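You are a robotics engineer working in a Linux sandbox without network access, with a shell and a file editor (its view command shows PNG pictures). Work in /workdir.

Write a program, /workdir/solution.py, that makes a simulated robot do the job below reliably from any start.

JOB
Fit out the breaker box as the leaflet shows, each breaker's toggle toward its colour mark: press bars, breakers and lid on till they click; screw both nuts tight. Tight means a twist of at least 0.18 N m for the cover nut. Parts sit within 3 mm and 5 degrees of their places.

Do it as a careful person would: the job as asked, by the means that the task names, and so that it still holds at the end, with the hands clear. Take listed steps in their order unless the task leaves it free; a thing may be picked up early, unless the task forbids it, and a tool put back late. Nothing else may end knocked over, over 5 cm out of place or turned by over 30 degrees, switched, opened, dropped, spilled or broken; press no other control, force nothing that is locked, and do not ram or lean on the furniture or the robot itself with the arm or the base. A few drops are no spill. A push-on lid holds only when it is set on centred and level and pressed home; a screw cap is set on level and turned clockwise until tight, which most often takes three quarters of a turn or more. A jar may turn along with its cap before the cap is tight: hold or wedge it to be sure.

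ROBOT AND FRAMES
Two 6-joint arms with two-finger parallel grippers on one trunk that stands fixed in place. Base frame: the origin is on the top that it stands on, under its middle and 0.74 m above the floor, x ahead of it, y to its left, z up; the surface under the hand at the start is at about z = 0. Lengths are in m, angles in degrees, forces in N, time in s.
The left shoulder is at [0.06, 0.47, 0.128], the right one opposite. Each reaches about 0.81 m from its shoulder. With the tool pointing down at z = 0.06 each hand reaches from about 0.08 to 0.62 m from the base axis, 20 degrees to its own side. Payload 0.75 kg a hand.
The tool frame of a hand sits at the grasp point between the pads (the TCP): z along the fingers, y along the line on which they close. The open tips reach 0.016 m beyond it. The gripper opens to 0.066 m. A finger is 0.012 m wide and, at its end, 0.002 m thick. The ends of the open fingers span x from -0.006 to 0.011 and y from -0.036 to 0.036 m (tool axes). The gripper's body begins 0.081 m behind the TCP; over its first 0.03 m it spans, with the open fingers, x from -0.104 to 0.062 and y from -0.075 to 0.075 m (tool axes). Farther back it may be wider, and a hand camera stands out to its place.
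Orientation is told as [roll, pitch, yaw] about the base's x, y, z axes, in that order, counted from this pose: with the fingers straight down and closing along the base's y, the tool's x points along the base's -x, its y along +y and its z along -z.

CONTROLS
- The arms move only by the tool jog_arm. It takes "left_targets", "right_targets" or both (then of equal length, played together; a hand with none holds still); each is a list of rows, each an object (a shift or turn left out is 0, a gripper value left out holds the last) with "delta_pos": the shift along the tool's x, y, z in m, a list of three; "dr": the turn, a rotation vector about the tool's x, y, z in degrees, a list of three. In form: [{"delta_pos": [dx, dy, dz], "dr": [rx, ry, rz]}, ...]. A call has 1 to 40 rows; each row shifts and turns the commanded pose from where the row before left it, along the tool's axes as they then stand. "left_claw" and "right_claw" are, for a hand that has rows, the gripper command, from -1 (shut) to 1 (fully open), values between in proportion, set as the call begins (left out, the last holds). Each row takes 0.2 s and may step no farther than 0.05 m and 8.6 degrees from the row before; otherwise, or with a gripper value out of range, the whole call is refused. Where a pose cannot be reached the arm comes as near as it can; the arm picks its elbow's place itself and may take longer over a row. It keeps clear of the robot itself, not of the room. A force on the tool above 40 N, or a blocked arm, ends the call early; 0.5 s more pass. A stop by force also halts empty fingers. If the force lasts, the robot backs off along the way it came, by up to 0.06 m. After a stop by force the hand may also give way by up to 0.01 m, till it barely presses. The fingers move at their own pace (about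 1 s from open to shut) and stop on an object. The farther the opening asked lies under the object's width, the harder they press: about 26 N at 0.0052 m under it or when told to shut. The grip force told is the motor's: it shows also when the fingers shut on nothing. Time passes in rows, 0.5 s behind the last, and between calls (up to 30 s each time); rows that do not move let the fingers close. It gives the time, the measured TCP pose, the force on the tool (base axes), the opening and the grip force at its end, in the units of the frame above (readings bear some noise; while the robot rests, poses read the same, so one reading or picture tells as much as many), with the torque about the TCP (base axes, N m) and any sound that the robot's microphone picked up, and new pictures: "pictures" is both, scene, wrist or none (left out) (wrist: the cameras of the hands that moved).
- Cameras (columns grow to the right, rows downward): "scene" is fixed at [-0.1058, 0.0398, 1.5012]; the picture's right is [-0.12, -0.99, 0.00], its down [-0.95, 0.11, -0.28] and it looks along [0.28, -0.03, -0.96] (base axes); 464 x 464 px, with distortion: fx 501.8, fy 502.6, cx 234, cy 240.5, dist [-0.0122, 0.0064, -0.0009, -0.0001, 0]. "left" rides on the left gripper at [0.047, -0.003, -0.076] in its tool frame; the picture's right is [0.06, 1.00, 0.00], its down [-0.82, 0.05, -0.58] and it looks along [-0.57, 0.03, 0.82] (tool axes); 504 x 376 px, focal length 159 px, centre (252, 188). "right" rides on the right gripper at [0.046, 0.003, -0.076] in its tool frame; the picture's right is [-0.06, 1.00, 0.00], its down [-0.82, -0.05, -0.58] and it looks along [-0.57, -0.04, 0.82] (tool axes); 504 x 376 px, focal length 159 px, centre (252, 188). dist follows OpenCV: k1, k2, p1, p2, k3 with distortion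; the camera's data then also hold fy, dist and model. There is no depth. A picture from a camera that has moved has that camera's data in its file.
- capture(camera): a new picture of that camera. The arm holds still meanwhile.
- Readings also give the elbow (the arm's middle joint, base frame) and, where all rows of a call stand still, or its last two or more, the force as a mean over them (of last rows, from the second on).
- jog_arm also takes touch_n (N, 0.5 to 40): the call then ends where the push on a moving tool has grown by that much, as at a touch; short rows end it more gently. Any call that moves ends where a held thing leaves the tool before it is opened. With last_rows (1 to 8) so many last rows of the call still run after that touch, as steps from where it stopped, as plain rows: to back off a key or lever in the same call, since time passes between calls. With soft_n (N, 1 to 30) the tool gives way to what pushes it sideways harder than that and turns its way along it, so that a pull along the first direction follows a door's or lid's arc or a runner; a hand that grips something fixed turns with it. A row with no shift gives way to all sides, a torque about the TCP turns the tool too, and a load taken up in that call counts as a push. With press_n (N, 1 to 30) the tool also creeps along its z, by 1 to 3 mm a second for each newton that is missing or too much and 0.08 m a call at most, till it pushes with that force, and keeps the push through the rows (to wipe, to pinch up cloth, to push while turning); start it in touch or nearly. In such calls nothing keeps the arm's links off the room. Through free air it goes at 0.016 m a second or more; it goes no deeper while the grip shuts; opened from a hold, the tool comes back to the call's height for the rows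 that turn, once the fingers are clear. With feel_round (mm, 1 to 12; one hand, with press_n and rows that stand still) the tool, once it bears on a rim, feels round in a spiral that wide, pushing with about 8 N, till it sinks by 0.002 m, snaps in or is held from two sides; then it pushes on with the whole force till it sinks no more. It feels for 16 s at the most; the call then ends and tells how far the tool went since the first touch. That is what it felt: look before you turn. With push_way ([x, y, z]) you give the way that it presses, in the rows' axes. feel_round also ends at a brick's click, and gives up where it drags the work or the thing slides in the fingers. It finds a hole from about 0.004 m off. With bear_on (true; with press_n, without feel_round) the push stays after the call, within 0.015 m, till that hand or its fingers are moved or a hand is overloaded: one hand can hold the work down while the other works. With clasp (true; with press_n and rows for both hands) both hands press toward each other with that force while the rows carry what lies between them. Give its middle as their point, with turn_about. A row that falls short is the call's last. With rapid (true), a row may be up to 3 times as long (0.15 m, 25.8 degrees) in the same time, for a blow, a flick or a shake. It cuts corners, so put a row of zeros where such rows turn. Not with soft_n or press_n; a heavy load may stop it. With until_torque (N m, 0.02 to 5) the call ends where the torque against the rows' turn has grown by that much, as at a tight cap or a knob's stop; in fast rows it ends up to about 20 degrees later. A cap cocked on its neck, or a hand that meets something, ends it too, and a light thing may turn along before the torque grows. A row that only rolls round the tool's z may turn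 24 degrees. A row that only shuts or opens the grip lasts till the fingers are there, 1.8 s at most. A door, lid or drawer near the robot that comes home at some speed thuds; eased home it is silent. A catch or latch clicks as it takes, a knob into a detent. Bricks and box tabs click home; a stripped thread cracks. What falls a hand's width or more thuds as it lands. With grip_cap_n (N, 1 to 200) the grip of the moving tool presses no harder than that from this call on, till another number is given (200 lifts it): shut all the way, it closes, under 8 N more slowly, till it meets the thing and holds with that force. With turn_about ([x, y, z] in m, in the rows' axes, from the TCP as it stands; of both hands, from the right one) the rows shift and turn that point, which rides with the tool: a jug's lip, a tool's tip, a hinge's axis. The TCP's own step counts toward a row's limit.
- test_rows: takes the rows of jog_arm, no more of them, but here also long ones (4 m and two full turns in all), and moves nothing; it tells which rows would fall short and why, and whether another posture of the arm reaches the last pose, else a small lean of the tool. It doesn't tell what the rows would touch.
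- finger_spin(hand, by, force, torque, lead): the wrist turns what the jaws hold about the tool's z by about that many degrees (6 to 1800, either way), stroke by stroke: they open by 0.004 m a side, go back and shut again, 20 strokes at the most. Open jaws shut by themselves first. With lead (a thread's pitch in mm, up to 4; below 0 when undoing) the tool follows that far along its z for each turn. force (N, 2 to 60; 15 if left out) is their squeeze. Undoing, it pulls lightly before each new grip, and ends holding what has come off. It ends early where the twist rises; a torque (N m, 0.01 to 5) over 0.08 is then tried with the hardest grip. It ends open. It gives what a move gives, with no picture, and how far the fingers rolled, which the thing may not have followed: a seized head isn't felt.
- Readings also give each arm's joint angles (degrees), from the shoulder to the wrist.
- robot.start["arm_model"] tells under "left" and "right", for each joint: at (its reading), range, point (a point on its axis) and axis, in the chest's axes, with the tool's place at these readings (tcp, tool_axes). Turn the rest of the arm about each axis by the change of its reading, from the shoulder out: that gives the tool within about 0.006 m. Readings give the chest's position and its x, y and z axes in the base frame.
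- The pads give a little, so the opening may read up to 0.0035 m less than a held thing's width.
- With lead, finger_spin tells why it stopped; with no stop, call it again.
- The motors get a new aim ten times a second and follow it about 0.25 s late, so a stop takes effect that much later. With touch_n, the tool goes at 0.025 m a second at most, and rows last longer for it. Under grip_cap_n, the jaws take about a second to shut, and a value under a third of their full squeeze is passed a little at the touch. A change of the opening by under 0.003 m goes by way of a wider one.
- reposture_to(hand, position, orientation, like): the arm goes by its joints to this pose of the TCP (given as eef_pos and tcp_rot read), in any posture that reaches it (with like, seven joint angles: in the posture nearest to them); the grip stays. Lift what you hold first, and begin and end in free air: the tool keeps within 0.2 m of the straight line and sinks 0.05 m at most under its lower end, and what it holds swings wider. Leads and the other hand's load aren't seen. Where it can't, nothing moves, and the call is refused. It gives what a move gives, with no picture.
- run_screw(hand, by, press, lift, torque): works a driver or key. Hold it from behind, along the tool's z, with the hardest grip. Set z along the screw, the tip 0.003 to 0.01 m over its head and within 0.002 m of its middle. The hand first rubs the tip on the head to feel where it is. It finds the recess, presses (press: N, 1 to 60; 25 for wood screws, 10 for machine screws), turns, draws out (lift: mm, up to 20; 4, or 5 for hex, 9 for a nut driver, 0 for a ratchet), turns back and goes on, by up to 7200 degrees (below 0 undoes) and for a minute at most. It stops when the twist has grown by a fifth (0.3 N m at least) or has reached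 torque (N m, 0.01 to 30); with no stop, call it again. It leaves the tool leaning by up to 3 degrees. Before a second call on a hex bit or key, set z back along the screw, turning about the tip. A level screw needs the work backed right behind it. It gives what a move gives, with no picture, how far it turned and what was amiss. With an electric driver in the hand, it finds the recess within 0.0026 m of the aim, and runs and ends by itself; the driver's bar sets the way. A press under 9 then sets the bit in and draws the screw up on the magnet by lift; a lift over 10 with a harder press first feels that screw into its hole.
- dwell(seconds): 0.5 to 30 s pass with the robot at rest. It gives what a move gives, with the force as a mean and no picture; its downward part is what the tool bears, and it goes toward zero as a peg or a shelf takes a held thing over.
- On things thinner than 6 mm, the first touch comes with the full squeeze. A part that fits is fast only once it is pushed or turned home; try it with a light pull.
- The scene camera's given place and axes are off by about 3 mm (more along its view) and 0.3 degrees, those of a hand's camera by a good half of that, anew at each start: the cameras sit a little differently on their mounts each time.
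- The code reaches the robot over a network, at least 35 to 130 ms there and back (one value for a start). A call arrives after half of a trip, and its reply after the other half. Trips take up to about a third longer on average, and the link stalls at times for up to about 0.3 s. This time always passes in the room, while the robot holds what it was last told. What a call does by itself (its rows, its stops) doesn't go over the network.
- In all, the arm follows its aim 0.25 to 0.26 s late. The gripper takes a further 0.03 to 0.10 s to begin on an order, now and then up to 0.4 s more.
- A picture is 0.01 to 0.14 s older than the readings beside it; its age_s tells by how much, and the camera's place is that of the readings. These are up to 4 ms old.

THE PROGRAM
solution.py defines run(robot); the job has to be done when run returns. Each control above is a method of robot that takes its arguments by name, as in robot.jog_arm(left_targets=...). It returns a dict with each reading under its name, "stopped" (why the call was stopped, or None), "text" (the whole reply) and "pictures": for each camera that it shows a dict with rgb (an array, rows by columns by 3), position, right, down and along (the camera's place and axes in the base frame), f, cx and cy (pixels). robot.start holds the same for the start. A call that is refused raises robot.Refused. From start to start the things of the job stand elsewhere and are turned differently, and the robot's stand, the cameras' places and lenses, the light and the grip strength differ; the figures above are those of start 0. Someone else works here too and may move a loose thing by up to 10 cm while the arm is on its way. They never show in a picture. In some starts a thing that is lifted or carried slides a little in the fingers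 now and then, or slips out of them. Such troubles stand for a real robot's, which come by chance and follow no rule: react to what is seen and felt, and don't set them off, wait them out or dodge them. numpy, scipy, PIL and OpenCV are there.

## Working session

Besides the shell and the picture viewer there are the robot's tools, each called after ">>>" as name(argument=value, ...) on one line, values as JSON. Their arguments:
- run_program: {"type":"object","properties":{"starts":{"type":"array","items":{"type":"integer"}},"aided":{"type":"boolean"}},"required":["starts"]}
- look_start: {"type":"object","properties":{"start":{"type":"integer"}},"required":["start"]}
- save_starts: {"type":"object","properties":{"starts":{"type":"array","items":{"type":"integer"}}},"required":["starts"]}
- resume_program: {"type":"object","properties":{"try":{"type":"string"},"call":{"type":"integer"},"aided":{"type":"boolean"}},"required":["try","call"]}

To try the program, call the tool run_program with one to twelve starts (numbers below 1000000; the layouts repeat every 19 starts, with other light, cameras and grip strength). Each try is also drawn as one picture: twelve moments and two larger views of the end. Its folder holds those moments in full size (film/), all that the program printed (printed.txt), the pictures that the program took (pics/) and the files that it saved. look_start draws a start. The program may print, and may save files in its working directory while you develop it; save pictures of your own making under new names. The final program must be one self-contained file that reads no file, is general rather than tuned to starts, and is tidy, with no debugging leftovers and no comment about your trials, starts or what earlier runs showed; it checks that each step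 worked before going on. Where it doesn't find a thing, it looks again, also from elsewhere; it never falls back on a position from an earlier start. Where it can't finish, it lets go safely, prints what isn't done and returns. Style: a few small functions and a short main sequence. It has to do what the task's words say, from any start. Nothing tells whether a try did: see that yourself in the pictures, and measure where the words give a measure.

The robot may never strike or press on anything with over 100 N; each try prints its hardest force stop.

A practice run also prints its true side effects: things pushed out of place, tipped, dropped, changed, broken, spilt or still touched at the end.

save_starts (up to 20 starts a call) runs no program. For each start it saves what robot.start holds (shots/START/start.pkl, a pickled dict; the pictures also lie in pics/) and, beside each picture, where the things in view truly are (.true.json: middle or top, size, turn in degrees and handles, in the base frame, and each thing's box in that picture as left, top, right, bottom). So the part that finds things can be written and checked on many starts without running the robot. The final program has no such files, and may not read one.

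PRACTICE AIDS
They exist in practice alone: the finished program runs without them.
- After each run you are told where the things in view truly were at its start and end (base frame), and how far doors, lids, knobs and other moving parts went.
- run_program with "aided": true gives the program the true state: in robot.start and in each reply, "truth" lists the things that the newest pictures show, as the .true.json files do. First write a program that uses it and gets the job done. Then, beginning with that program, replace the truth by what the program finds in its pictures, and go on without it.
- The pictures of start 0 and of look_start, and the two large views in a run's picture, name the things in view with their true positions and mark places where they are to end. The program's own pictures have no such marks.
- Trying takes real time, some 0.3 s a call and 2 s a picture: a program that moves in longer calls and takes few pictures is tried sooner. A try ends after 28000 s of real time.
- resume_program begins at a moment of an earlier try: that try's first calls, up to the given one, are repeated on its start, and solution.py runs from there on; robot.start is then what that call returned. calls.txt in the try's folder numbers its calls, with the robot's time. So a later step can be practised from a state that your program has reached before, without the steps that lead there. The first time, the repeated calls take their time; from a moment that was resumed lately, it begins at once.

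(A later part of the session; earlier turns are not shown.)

View /workdir/v/a.png

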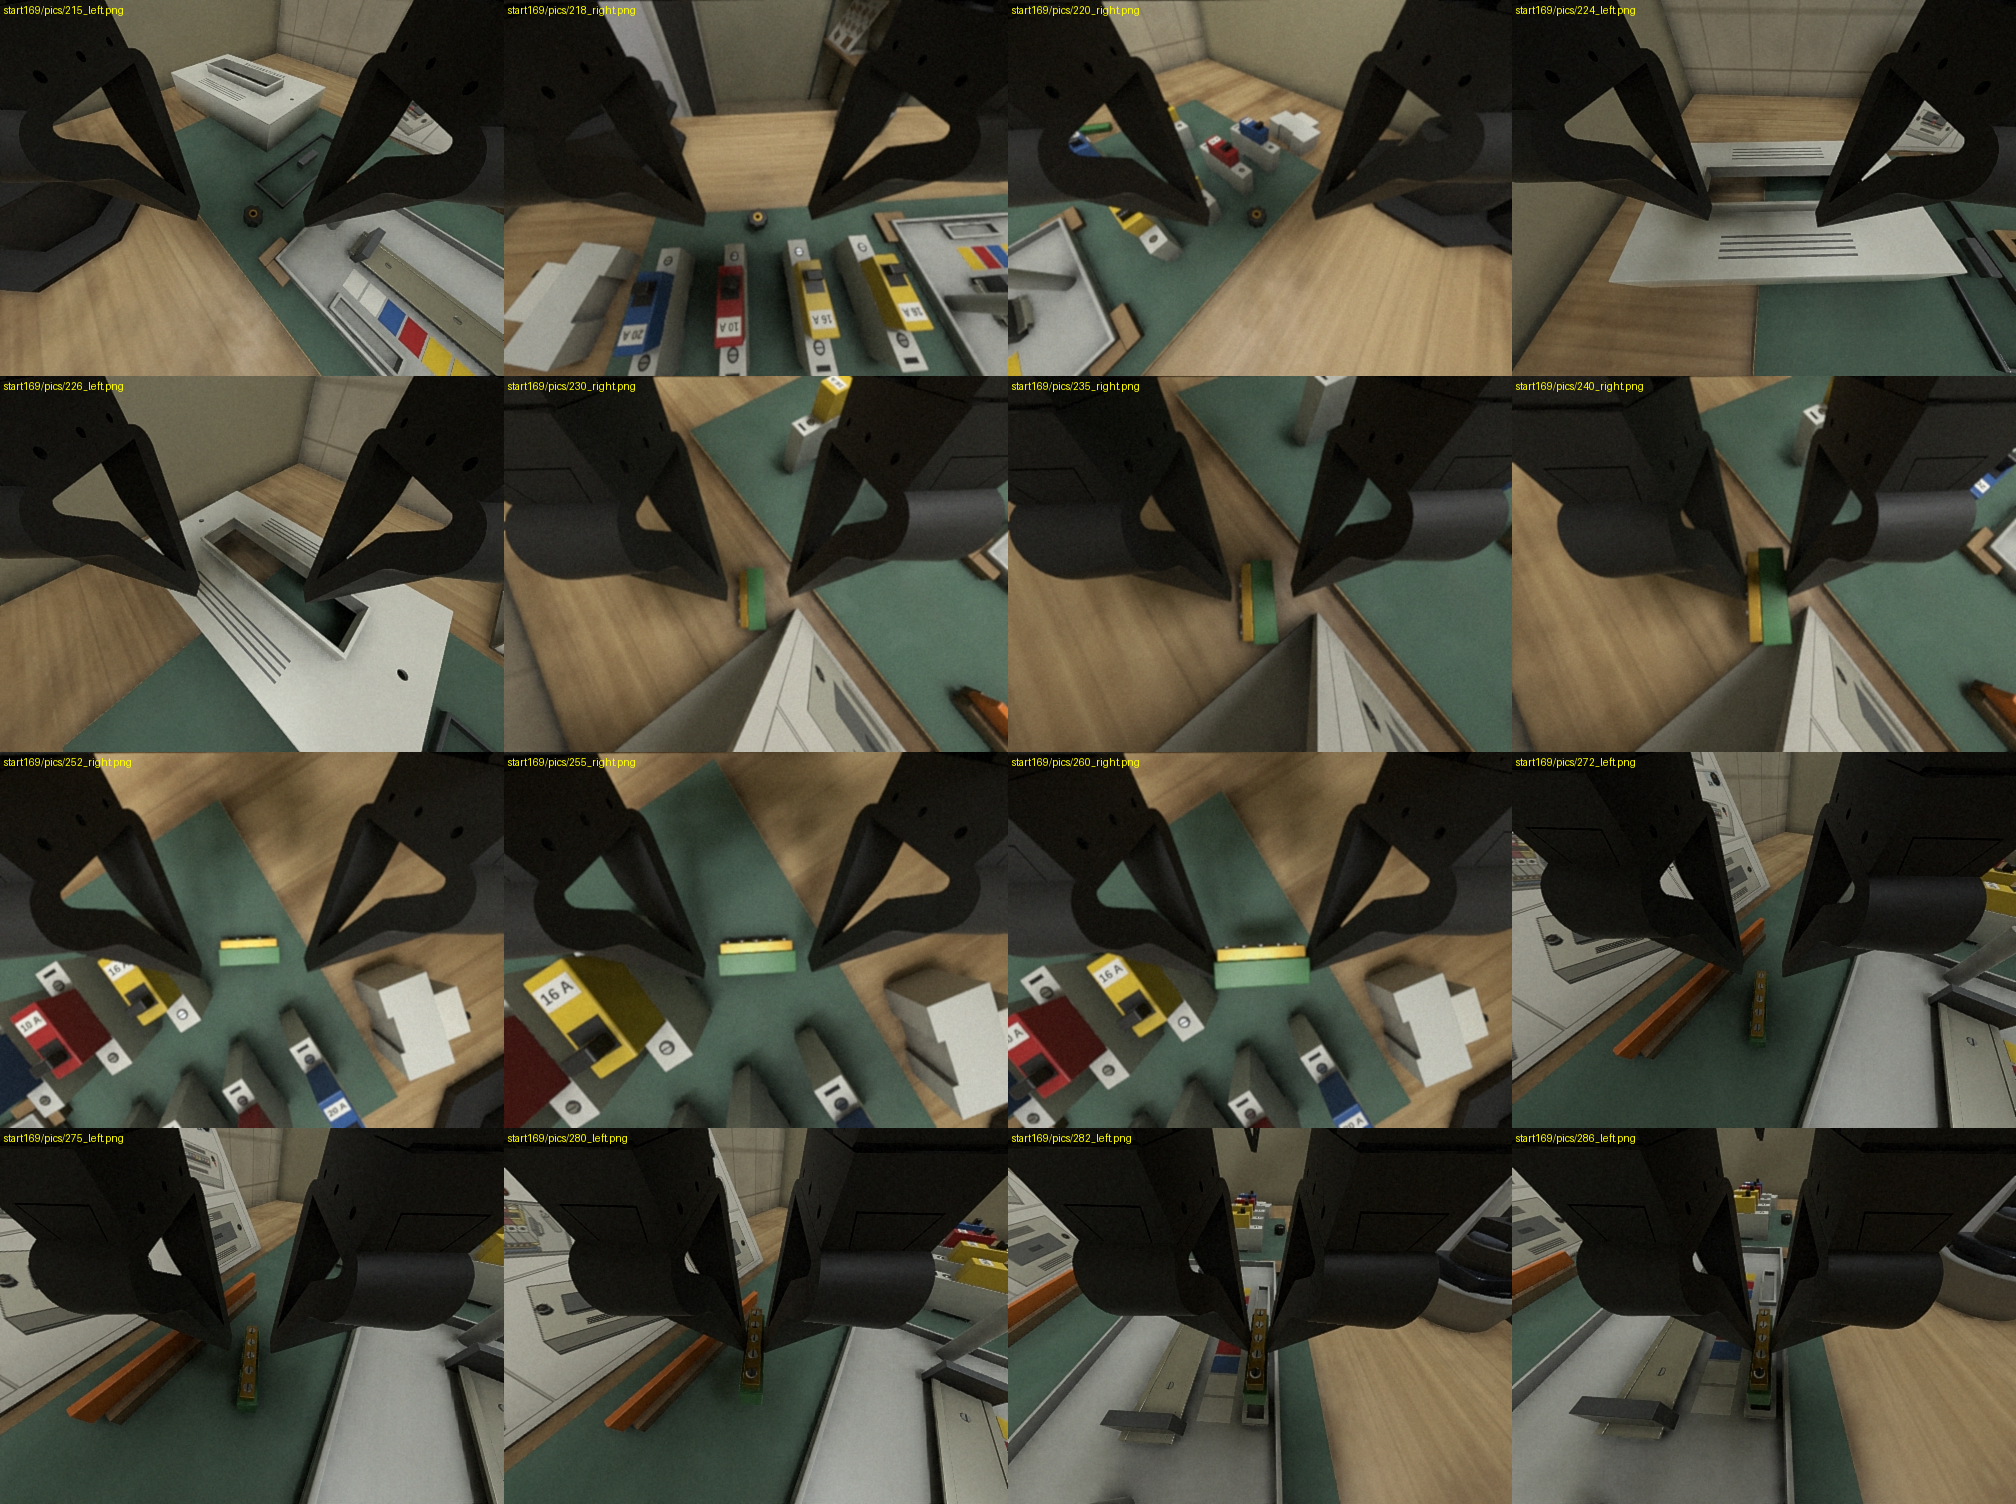

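>>> run_program(starts=[163,164,165,166,167,168,170,171,172,173], aided=false)

```text
start 163: the program ran to its end; ended at 1165 s after 681 calls; force stops 0; side effects: none; picture: runs/040_start163/film.png
truly, at the start (base frame, m): busbar comb middle [0.51, 0.025, 0.024], turned -90.0 degrees; breaker box cover middle [0.377, 0.436, 0.045], turned 35.0 degrees; earth terminal bar middle [0.476, 0.146, 0.021], turned -145.0 degrees; neutral terminal bar middle [0.457, 0.085, 0.021], turned -172.0 degrees; main breaker block middle [0.483, -0.423, 0.046], turned -91.0 degrees; twenty amp breaker middle [0.445, -0.19, 0.046], turned -90.0 degrees; ten amp breaker middle [0.3, -0.31, 0.046], turned -90.0 degrees; sixteen amp breaker middle [0.3, -0.19, 0.046], turned -90.0 degrees; sixteen amp breaker middle [0.445, -0.31, 0.046], turned -90.0 degrees; twenty amp breaker middle [0.3, -0.37, 0.046], turned -90.0 degrees; ten amp breaker middle [0.445, -0.25, 0.046], turned -90.0 degrees; sixteen amp breaker middle [0.3, -0.25, 0.046], turned -90.0 degrees; cover nut middle [0.455, 0.041, 0.019], turned 23.0 degrees; cover nut middle [0.438, -0.357, 0.019], turned 3.0 degrees; window lid middle [0.375, 0.237, 0.021], turned 0.0 degrees; breaker box back middle [0.315, 0.025, 0.052], turned -90.0 degrees
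truly, at the end (base frame, m): breaker box cover middle [0.312, 0.023, 0.059], turned -90.0 degrees; main breaker block middle [0.312, 0.087, 0.054], turned -90.0 degrees; twenty amp breaker middle [0.312, -0.013, 0.054], turned -90.0 degrees; ten amp breaker middle [0.312, 0.042, 0.054], turned -90.0 degrees; sixteen amp breaker middle [0.312, -0.049, 0.054], turned -90.0 degrees; sixteen amp breaker middle [0.312, 0.024, 0.054], turned -90.0 degrees; twenty amp breaker middle [0.312, 0.06, 0.054], turned -90.0 degrees; ten amp breaker middle [0.312, -0.031, 0.054], turned -90.0 degrees; sixteen amp breaker middle [0.312, 0.005, 0.054], turned -90.0 degrees; cover nut middle [0.313, 0.149, 0.09], turned 94.0 degrees; cover nut middle [0.312, -0.101, 0.09], turned -131.0 degrees; window lid middle [0.312, 0.023, 0.099], turned -90.0 degrees; breaker box back middle [0.312, 0.024, 0.052], turned -90.0 degrees
Mishap: the nut is no longer held as it was.

start 164: the program ran to its end; ended at 1196 s after 762 calls; force stops 0; side effects: none; picture: runs/040_start164/film.png
truly, at the start (base frame, m): busbar comb middle [0.51, 0.025, 0.024], turned -90.0 degrees; breaker box cover middle [0.359, 0.468, 0.045], turned 74.0 degrees; earth terminal bar middle [0.529, -0.237, 0.021], turned -110.0 degrees; neutral terminal bar middle [0.455, -0.134, 0.021], turned 120.0 degrees; main breaker block middle [0.532, -0.344, 0.046], turned -7.0 degrees; twenty amp breaker middle [0.445, -0.19, 0.046], turned -90.0 degrees; ten amp breaker middle [0.3, -0.31, 0.046], turned -90.0 degrees; sixteen amp breaker middle [0.3, -0.19, 0.046], turned -90.0 degrees; sixteen amp breaker middle [0.445, -0.31, 0.046], turned -90.0 degrees; twenty amp breaker middle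 [0.3, -0.37, 0.046], turned -90.0 degrees; ten amp breaker middle [0.445, -0.25, 0.046], turned -90.0 degrees; sixteen amp breaker middle [0.3, -0.25, 0.046], turned -90.0 degrees; cover nut middle [0.54, -0.177, 0.019], turned -54.0 degrees; cover nut middle [0.525, -0.09, 0.019], turned 102.0 degrees; window lid middle [0.281, 0.263, 0.021], turned -180.0 degrees; breaker box back middle [0.315, 0.025, 0.052], turned -90.0 degrees
truly, at the end (base frame, m): breaker box cover middle [0.314, 0.027, 0.059], turned -90.0 degrees; main breaker block middle [0.315, 0.09, 0.054], turned -90.0 degrees; twenty amp breaker middle [0.314, -0.01, 0.054], turned -90.0 degrees; ten amp breaker middle [0.314, 0.045, 0.054], turned -90.0 degrees; sixteen amp breaker middle [0.314, -0.046, 0.054], turned -90.0 degrees; sixteen amp breaker middle [0.314, 0.026, 0.054], turned -90.0 degrees; twenty amp breaker middle [0.315, 0.063, 0.054], turned -91.0 degrees; ten amp breaker middle [0.314, -0.028, 0.054], turned -90.0 degrees; sixteen amp breaker middle [0.314, 0.008, 0.054], turned -90.0 degrees; cover nut middle [0.314, -0.099, 0.09], turned -162.0 degrees; cover nut middle [0.315, 0.151, 0.09], turned 90.0 degrees; window lid middle [0.314, 0.027, 0.099], turned -90.0 degrees; breaker box back middle [0.314, 0.026, 0.052], turned -90.0 degrees
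Mishap: the red breaker has slid in the fingers.
Mishap: the red breaker is no longer held as it was.

start 165: the program ran to its end; ended at 1054 s after 700 calls; force stops 0; side effects: none; picture: runs/040_start165/film.png
truly, at the start (base frame, m): busbar comb middle [0.46, 0.075, 0.024], turned -90.0 degrees; breaker box cover middle [0.386, 0.491, 0.045], turned 150.0 degrees; earth terminal bar middle [0.424, 0.15, 0.021], turned -116.0 degrees; neutral terminal bar middle [0.393, -0.064, 0.021], turned -62.0 degrees; main breaker block middle [0.485, -0.374, 0.043], turned 151.0 degrees; twenty amp breaker middle [0.395, -0.14, 0.046], turned -90.0 degrees; ten amp breaker middle [0.25, -0.26, 0.046], turned -90.0 degrees; sixteen amp breaker middle [0.25, -0.14, 0.046], turned -90.0 degrees; sixteen amp breaker middle [0.395, -0.26, 0.046], turned -90.0 degrees; twenty amp breaker middle [0.25, -0.32, 0.046], turned -90.0 degrees; ten amp breaker middle [0.395, -0.2, 0.046], turned -90.0 degrees; sixteen amp breaker middle [0.25, -0.2, 0.046], turned -90.0 degrees; cover nut middle [0.243, 0.299, 0.019], turned 157.0 degrees; cover nut middle [0.384, -0.317, 0.019], turned -106.0 degrees; window lid middle [0.398, 0.278, 0.021], turned -5.0 degrees; breaker box back middle [0.265, 0.075, 0.052], turned -90.0 degrees
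truly, at the end (base frame, m): breaker box cover middle [0.263, 0.076, 0.059], turned 90.0 degrees; main breaker block middle [0.264, 0.139, 0.054], turned -90.0 degrees; twenty amp breaker middle [0.264, 0.039, 0.054], turned -90.0 degrees; ten amp breaker middle [0.264, 0.021, 0.054], turned -90.0 degrees; sixteen amp breaker middle [0.264, 0.057, 0.054], turned -90.0 degrees; sixteen amp breaker middle [0.264, 0.003, 0.054], turned -90.0 degrees; twenty amp breaker middle [0.264, 0.112, 0.054], turned -90.0 degrees; ten amp breaker middle [0.264, 0.094, 0.054], turned -90.0 degrees; sixteen amp breaker middle [0.264, 0.076, 0.054], turned -90.0 degrees; cover nut middle [0.264, 0.201, 0.09], turned -105.0 degrees; cover nut middle [0.264, -0.049, 0.09], turned -88.0 degrees; window lid middle [0.263, 0.076, 0.099], turned -90.0 degrees; breaker box back middle [0.264, 0.076, 0.052], turned -90.0 degrees; breaker box work board middle [0.324, 0.076, 0.01], turned -90.0 degrees

start 166: the program ran to its end; ended at 949 s after 604 calls; force stops 0; side effects: none; picture: runs/040_start166/film.png
truly, at the start (base frame, m): busbar comb middle [0.51, -0.025, 0.024], turned -90.0 degrees; breaker box cover middle [0.385, 0.413, 0.045], turned -140.0 degrees; earth terminal bar middle [0.43, -0.173, 0.021], turned 78.0 degrees; neutral terminal bar middle [0.464, 0.029, 0.021], turned -124.0 degrees; main breaker block middle [0.499, -0.53, 0.037], turned 87.0 degrees; twenty amp breaker middle [0.445, -0.24, 0.046], turned -90.0 degrees; ten amp breaker middle [0.3, -0.36, 0.046], turned -90.0 degrees; sixteen amp breaker middle [0.3, -0.24, 0.046], turned -90.0 degrees; sixteen amp breaker middle [0.445, -0.36, 0.046], turned -90.0 degrees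; twenty amp breaker middle [0.3, -0.42, 0.046], turned -90.0 degrees; ten amp breaker middle [0.445, -0.3, 0.046], turned -90.0 degrees; sixteen amp breaker middle [0.3, -0.3, 0.046], turned -90.0 degrees; cover nut middle [0.544, 0.1, 0.019], turned 104.0 degrees; cover nut middle [0.429, 0.099, 0.019], turned 175.0 degrees; window lid middle [0.375, 0.187, 0.021], turned 0.0 degrees; breaker box back middle [0.315, -0.025, 0.052], turned -90.0 degrees
truly, at the end (base frame, m): breaker box cover middle [0.314, -0.025, 0.059], turned -90.0 degrees; main breaker block middle [0.313, 0.04, 0.054], turned -90.0 degrees; twenty amp breaker middle [0.313, -0.06, 0.054], turned -90.0 degrees; ten amp breaker middle [0.313, -0.006, 0.054], turned -90.0 degrees; sixteen amp breaker middle [0.313, -0.042, 0.054], turned -90.0 degrees; sixteen amp breaker middle [0.313, -0.024, 0.054], turned -90.0 degrees; twenty amp breaker middle [0.313, 0.013, 0.054], turned -90.0 degrees; ten amp breaker middle [0.313, -0.078, 0.054], turned -90.0 degrees; sixteen amp breaker middle [0.313, -0.097, 0.054], turned -90.0 degrees; cover nut middle [0.313, -0.149, 0.09], turned 60.0 degrees; cover nut middle [0.313, 0.101, 0.09], turned 34.0 degrees; window lid middle [0.314, -0.025, 0.099], turned -90.0 degrees; breaker box back middle [0.313, -0.024, 0.052], turned -90.0 degrees; breaker box work board middle [0.374, -0.025, 0.01], turned -90.0 degrees

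start 167: the program ran to its end; ended at 1071 s after 656 calls; force stops 0; side effects: none; picture: runs/040_start167/film.png
truly, at the start (base frame, m): busbar comb middle [0.51, 0.075, 0.024], turned -90.0 degrees; breaker box cover middle [0.399, 0.507, 0.045], turned -172.0 degrees; earth terminal bar middle [0.452, 0.159, 0.021], turned 58.0 degrees; neutral terminal bar middle [0.543, -0.218, 0.021], turned -93.0 degrees; main breaker block middle [0.412, -0.446, 0.037], turned 116.0 degrees; twenty amp breaker middle [0.445, -0.14, 0.046], turned -90.0 degrees; ten amp breaker middle [0.3, -0.26, 0.046], turned -90.0 degrees; sixteen amp breaker middle [0.3, -0.14, 0.046], turned -90.0 degrees; sixteen amp breaker middle [0.445, -0.26, 0.046], turned -90.0 degrees; twenty amp breaker middle [0.3, -0.32, 0.046], turned -90.0 degrees; ten amp breaker middle [0.445, -0.2, 0.046], turned -90.0 degrees; sixteen amp breaker middle [0.3, -0.2, 0.046], turned -90.0 degrees; cover nut middle [0.499, 0.319, 0.019], turned -176.0 degrees; cover nut middle [0.272, -0.1, 0.019], turned 159.0 degrees; window lid middle [0.375, 0.287, 0.021], turned 0.0 degrees; breaker box back middle [0.315, 0.075, 0.052], turned -90.0 degrees
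truly, at the end (base frame, m): breaker box cover middle [0.315, 0.075, 0.059], turned 90.0 degrees; main breaker block middle [0.315, 0.139, 0.054], turned -90.0 degrees; twenty amp breaker middle [0.315, 0.039, 0.054], turned -90.0 degrees; ten amp breaker middle [0.315, 0.093, 0.054], turned -90.0 degrees; sixteen amp breaker middle [0.315, 0.057, 0.054], turned -90.0 degrees; sixteen amp breaker middle [0.315, 0.075, 0.054], turned -91.0 degrees; twenty amp breaker middle [0.315, 0.112, 0.054], turned -90.0 degrees; ten amp breaker middle [0.315, 0.021, 0.054], turned -90.0 degrees; sixteen amp breaker middle [0.315, 0.002, 0.054], turned -90.0 degrees; cover nut middle [0.315, 0.2, 0.09], turned 160.0 degrees; cover nut middle [0.315, -0.05, 0.09], turned 16.0 degrees; window lid middle [0.315, 0.075, 0.099], turned -90.0 degrees; breaker box back middle [0.315, 0.075, 0.052], turned -90.0 degrees; breaker box work board middle [0.374, 0.076, 0.01], turned -90.0 degrees
Mishap: the yellow breaker is no longer held as it was.

start 168: the program ran to its end; ended at 945 s after 591 calls; force stops 0; side effects: none; picture: runs/040_start168/film.png
truly, at the start (base frame, m): busbar comb middle [0.51, -0.075, 0.024], turned -90.0 degrees; breaker box cover middle [0.398, 0.321, 0.045], turned -154.0 degrees; earth terminal bar middle [0.451, -0.148, 0.021], turned 171.0 degrees; neutral terminal bar middle [0.538, -0.223, 0.021], turned -85.0 degrees; main breaker block middle [0.525, -0.359, 0.046], turned -4.0 degrees; twenty amp breaker middle [0.445, -0.29, 0.046], turned -90.0 degrees; ten amp breaker middle [0.3, -0.41, 0.046], turned -90.0 degrees; sixteen amp breaker middle [0.3, -0.29, 0.046], turned -90.0 degrees; sixteen amp breaker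 middle [0.445, -0.41, 0.046], turned -90.0 degrees; twenty amp breaker middle [0.3, -0.47, 0.046], turned -90.0 degrees; ten amp breaker middle [0.445, -0.35, 0.046], turned -90.0 degrees; sixteen amp breaker middle [0.3, -0.35, 0.046], turned -90.0 degrees; cover nut middle [0.457, 0.076, 0.019], turned 51.0 degrees; cover nut middle [0.443, 0.028, 0.019], turned -103.0 degrees; window lid middle [0.375, 0.137, 0.021], turned 0.0 degrees
truly, at the end (base frame, m): breaker box cover middle [0.314, -0.076, 0.059], turned 90.0 degrees; main breaker block middle [0.314, -0.012, 0.054], turned -90.0 degrees; twenty amp breaker middle [0.313, -0.112, 0.054], turned -90.0 degrees; ten amp breaker middle [0.314, -0.057, 0.054], turned -91.0 degrees; sixteen amp breaker middle [0.314, -0.094, 0.054], turned -91.0 degrees; sixteen amp breaker middle [0.313, -0.148, 0.054], turned -90.0 degrees; twenty amp breaker middle [0.314, -0.039, 0.054], turned -91.0 degrees; ten amp breaker middle [0.313, -0.13, 0.054], turned -90.0 degrees; sixteen amp breaker middle [0.314, -0.076, 0.054], turned -90.0 degrees; cover nut middle [0.314, 0.049, 0.09], turned 0.0 degrees; cover nut middle [0.313, -0.201, 0.09], turned 30.0 degrees; window lid middle [0.314, -0.076, 0.099], turned 90.0 degrees; breaker box back middle [0.314, -0.076, 0.052], turned -90.0 degrees; breaker box work board middle [0.374, -0.076, 0.01], turned -90.0 degrees

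start 170: the program ran to its end; ended at 1112 s after 650 calls; force stops 0; side effects: none; picture: runs/040_start170/film.png
truly, at the start (base frame, m): busbar comb middle [0.51, 0.025, 0.024], turned -90.0 degrees; breaker box cover middle [0.45, 0.403, 0.044], turned -1.0 degrees; earth terminal bar middle [0.532, -0.257, 0.021], turned 40.0 degrees; neutral terminal bar middle [0.464, 0.042, 0.021], turned -117.0 degrees; main breaker block middle [0.406, -0.439, 0.043], turned 180.0 degrees; twenty amp breaker middle [0.445, -0.19, 0.046], turned -90.0 degrees; ten amp breaker middle [0.3, -0.31, 0.046], turned -90.0 degrees; sixteen amp breaker middle [0.3, -0.19, 0.046], turned -90.0 degrees; sixteen amp breaker middle [0.445, -0.31, 0.046], turned -90.0 degrees; twenty amp breaker middle [0.3, -0.37, 0.046], turned -90.0 degrees; ten amp breaker middle [0.445, -0.25, 0.046], turned -90.0 degrees; sixteen amp breaker middle [0.3, -0.25, 0.046], turned -90.0 degrees; cover nut middle [0.524, 0.201, 0.019], turned 123.0 degrees; cover nut middle [0.529, -0.189, 0.019], turned -170.0 degrees; window lid middle [0.375, 0.237, 0.021], turned 0.0 degrees; breaker box back middle [0.315, 0.025, 0.052], turned -90.0 degrees
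truly, at the end (base frame, m): breaker box cover middle [0.312, 0.027, 0.059], turned -90.0 degrees; main breaker block middle [0.313, 0.091, 0.054], turned -90.0 degrees; twenty amp breaker middle [0.313, -0.009, 0.054], turned -90.0 degrees; ten amp breaker middle [0.313, -0.028, 0.054], turned -90.0 degrees; sixteen amp breaker middle [0.313, -0.046, 0.054], turned -90.0 degrees; sixteen amp breaker middle [0.313, 0.027, 0.054], turned -90.0 degrees; twenty amp breaker middle [0.313, 0.063, 0.054], turned -90.0 degrees; ten amp breaker middle [0.313, 0.045, 0.054], turned -90.0 degrees; sixteen amp breaker middle [0.313, 0.009, 0.054], turned -90.0 degrees; cover nut middle [0.312, 0.152, 0.09], turned -113.0 degrees; cover nut middle [0.313, -0.098, 0.09], turned -151.0 degrees; window lid middle [0.312, 0.027, 0.099], turned -90.0 degrees; breaker box back middle [0.313, 0.027, 0.052], turned -90.0 degrees

start 171: the program ran to its end; ended at 1090 s after 694 calls; force stops 0; side effects: none; picture: runs/040_start171/film.png
truly, at the start (base frame, m): busbar comb middle [0.46, -0.025, 0.024], turned -90.0 degrees; breaker box cover middle [0.341, 0.36, 0.045], turned -10.0 degrees; earth terminal bar middle [0.416, -0.047, 0.021], turned -117.0 degrees; neutral terminal bar middle [0.405, 0.057, 0.021], turned 18.0 degrees; main breaker block middle [0.459, -0.467, 0.043], turned -11.0 degrees; twenty amp breaker middle [0.395, -0.24, 0.046], turned -90.0 degrees; ten amp breaker middle [0.25, -0.36, 0.046], turned -90.0 degrees; sixteen amp breaker middle [0.25, -0.24, 0.046], turned -90.0 degrees; sixteen amp breaker middle [0.395, -0.36, 0.046], turned -90.0 degrees; twenty amp breaker middle [0.25, -0.42, 0.046], turned -90.0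 degrees; ten amp breaker middle [0.395, -0.3, 0.046], turned -90.0 degrees; sixteen amp breaker middle [0.25, -0.3, 0.046], turned -90.0 degrees; cover nut middle [0.485, -0.225, 0.019], turned -66.0 degrees; cover nut middle [0.169, -0.26, 0.019], turned 153.0 degrees; window lid middle [0.384, 0.186, 0.021], turned -9.0 degrees
truly, at the end (base frame, m): breaker box cover middle [0.263, -0.025, 0.059], turned -90.0 degrees; main breaker block middle [0.263, 0.038, 0.054], turned -90.0 degrees; twenty amp breaker middle [0.263, 0.011, 0.054], turned -90.0 degrees; ten amp breaker middle [0.263, -0.08, 0.054], turned -90.0 degrees; sixteen amp breaker middle [0.263, -0.098, 0.054], turned -90.0 degrees; sixteen amp breaker middle [0.263, -0.044, 0.054], turned -90.0 degrees; twenty amp breaker middle [0.263, -0.062, 0.054], turned -90.0 degrees; ten amp breaker middle [0.263, -0.007, 0.054], turned -90.0 degrees; sixteen amp breaker middle [0.263, -0.025, 0.054], turned -90.0 degrees; cover nut middle [0.263, -0.15, 0.09], turned 150.0 degrees; cover nut middle [0.263, 0.1, 0.09], turned 11.0 degrees; window lid middle [0.263, -0.025, 0.099], turned -90.0 degrees; breaker box back middle [0.263, -0.025, 0.052], turned -90.0 degrees; breaker box work board middle [0.323, -0.025, 0.01], turned -90.0 degrees
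Mishap: the main block has slid in the fingers.
Mishap: the main block is no longer held as it was.

start 172: the program ran to its end; ended at 1036 s after 659 calls; force stops 0; side effects: none; picture: runs/040_start172/film.png
truly, at the start (base frame, m): busbar comb middle [0.51, -0.075, 0.024], turned -90.0 degrees; breaker box cover middle [0.302, 0.326, 0.045], turned 27.0 degrees; earth terminal bar middle [0.453, -0.103, 0.021], turned -134.0 degrees; neutral terminal bar middle [0.482, -0.029, 0.021], turned -78.0 degrees; main breaker block middle [0.335, -0.622, 0.037], turned 48.0 degrees; twenty amp breaker middle [0.445, -0.29, 0.046], turned -90.0 degrees; ten amp breaker middle [0.3, -0.41, 0.046], turned -90.0 degrees; sixteen amp breaker middle [0.3, -0.29, 0.046], turned -90.0 degrees; sixteen amp breaker middle [0.445, -0.41, 0.046], turned -90.0 degrees; twenty amp breaker middle [0.3, -0.47, 0.046], turned -90.0 degrees; ten amp breaker middle [0.445, -0.35, 0.046], turned -90.0 degrees; sixteen amp breaker middle [0.3, -0.35, 0.046], turned -90.0 degrees; cover nut middle [0.494, 0.131, 0.019], turned 61.0 degrees; cover nut middle [0.47, -0.25, 0.019], turned 132.0 degrees; window lid middle [0.375, 0.137, 0.021], turned 0.0 degrees; breaker box back middle [0.315, -0.075, 0.052], turned -90.0 degrees
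truly, at the end (base frame, m): breaker box cover middle [0.313, -0.074, 0.059], turned 90.0 degrees; main breaker block middle [0.313, -0.011, 0.054], turned -90.0 degrees; twenty amp breaker middle [0.313, -0.111, 0.054], turned -90.0 degrees; ten amp breaker middle [0.313, -0.129, 0.054], turned -90.0 degrees; sixteen amp breaker middle [0.313, -0.147, 0.054], turned -90.0 degrees; sixteen amp breaker middle [0.313, -0.074, 0.054], turned -90.0 degrees; twenty amp breaker middle [0.313, -0.038, 0.054], turned -90.0 degrees; ten amp breaker middle [0.313, -0.056, 0.054], turned -90.0 degrees; sixteen amp breaker middle [0.313, -0.093, 0.054], turned -90.0 degrees; cover nut middle [0.313, 0.051, 0.09], turned 124.0 degrees; cover nut middle [0.313, -0.199, 0.09], turned 63.0 degrees; window lid middle [0.313, -0.074, 0.099], turned 90.0 degrees; breaker box back middle [0.313, -0.074, 0.052], turned -90.0 degrees; breaker box work board middle [0.374, -0.074, 0.01], turned -90.0 degrees

start 173: the program ran to its end; ended at 1487 s after 984 calls; force stops 0; side effects: none; picture: runs/040_start173/film.png
truly, at the start (base frame, m): busbar comb middle [0.51, 0.025, 0.024], turned -90.0 degrees; breaker box cover middle [0.362, 0.44, 0.045], turned 177.0 degrees; earth terminal bar middle [0.482, -0.043, 0.021], turned 92.0 degrees; neutral terminal bar middle [0.532, 0.156, 0.021], turned -18.0 degrees; main breaker block middle [0.504, -0.408, 0.046], turned -43.0 degrees; twenty amp breaker middle [0.445, -0.19, 0.046], turned -90.0 degrees; ten amp breaker middle [0.3, -0.31, 0.046], turned -90.0 degrees; sixteen amp breaker middle [0.3, -0.19, 0.046], turned -90.0 degrees; sixteen amp breaker middle [0.445, -0.31, 0.046], turned -90.0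 degrees; twenty amp breaker middle [0.3, -0.37, 0.046], turned -90.0 degrees; ten amp breaker middle [0.445, -0.25, 0.046], turned -90.0 degrees; sixteen amp breaker middle [0.3, -0.25, 0.046], turned -90.0 degrees; cover nut middle [0.507, 0.203, 0.019], turned -90.0 degrees; cover nut middle [0.48, -0.149, 0.019], turned 41.0 degrees; window lid middle [0.375, 0.237, 0.021], turned 0.0 degrees; breaker box back middle [0.315, 0.025, 0.052], turned -90.0 degrees
truly, at the end (base frame, m): breaker box cover middle [0.313, 0.027, 0.059], turned 90.0 degrees; main breaker block middle [0.312, 0.091, 0.054], turned -90.0 degrees; twenty amp breaker middle [0.312, -0.009, 0.054], turned -90.0 degrees; ten amp breaker middle [0.312, 0.046, 0.054], turned -90.0 degrees; sixteen amp breaker middle [0.312, -0.045, 0.054], turned -90.0 degrees; sixteen amp breaker middle [0.312, 0.027, 0.054], turned -90.0 degrees; twenty amp breaker middle [0.312, 0.064, 0.054], turned -90.0 degrees; ten amp breaker middle [0.312, -0.027, 0.054], turned -90.0 degrees; sixteen amp breaker middle [0.312, 0.009, 0.054], turned -90.0 degrees; cover nut middle [0.312, 0.152, 0.09], turned 135.0 degrees; cover nut middle [0.312, -0.098, 0.09], turned -45.0 degrees; window lid middle [0.313, 0.027, 0.099], turned -90.0 degrees; breaker box back middle [0.312, 0.027, 0.052], turned -90.0 degrees
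Mishap: the earth bar does not go in.
Mishap: the cover is no longer held as it was.
```

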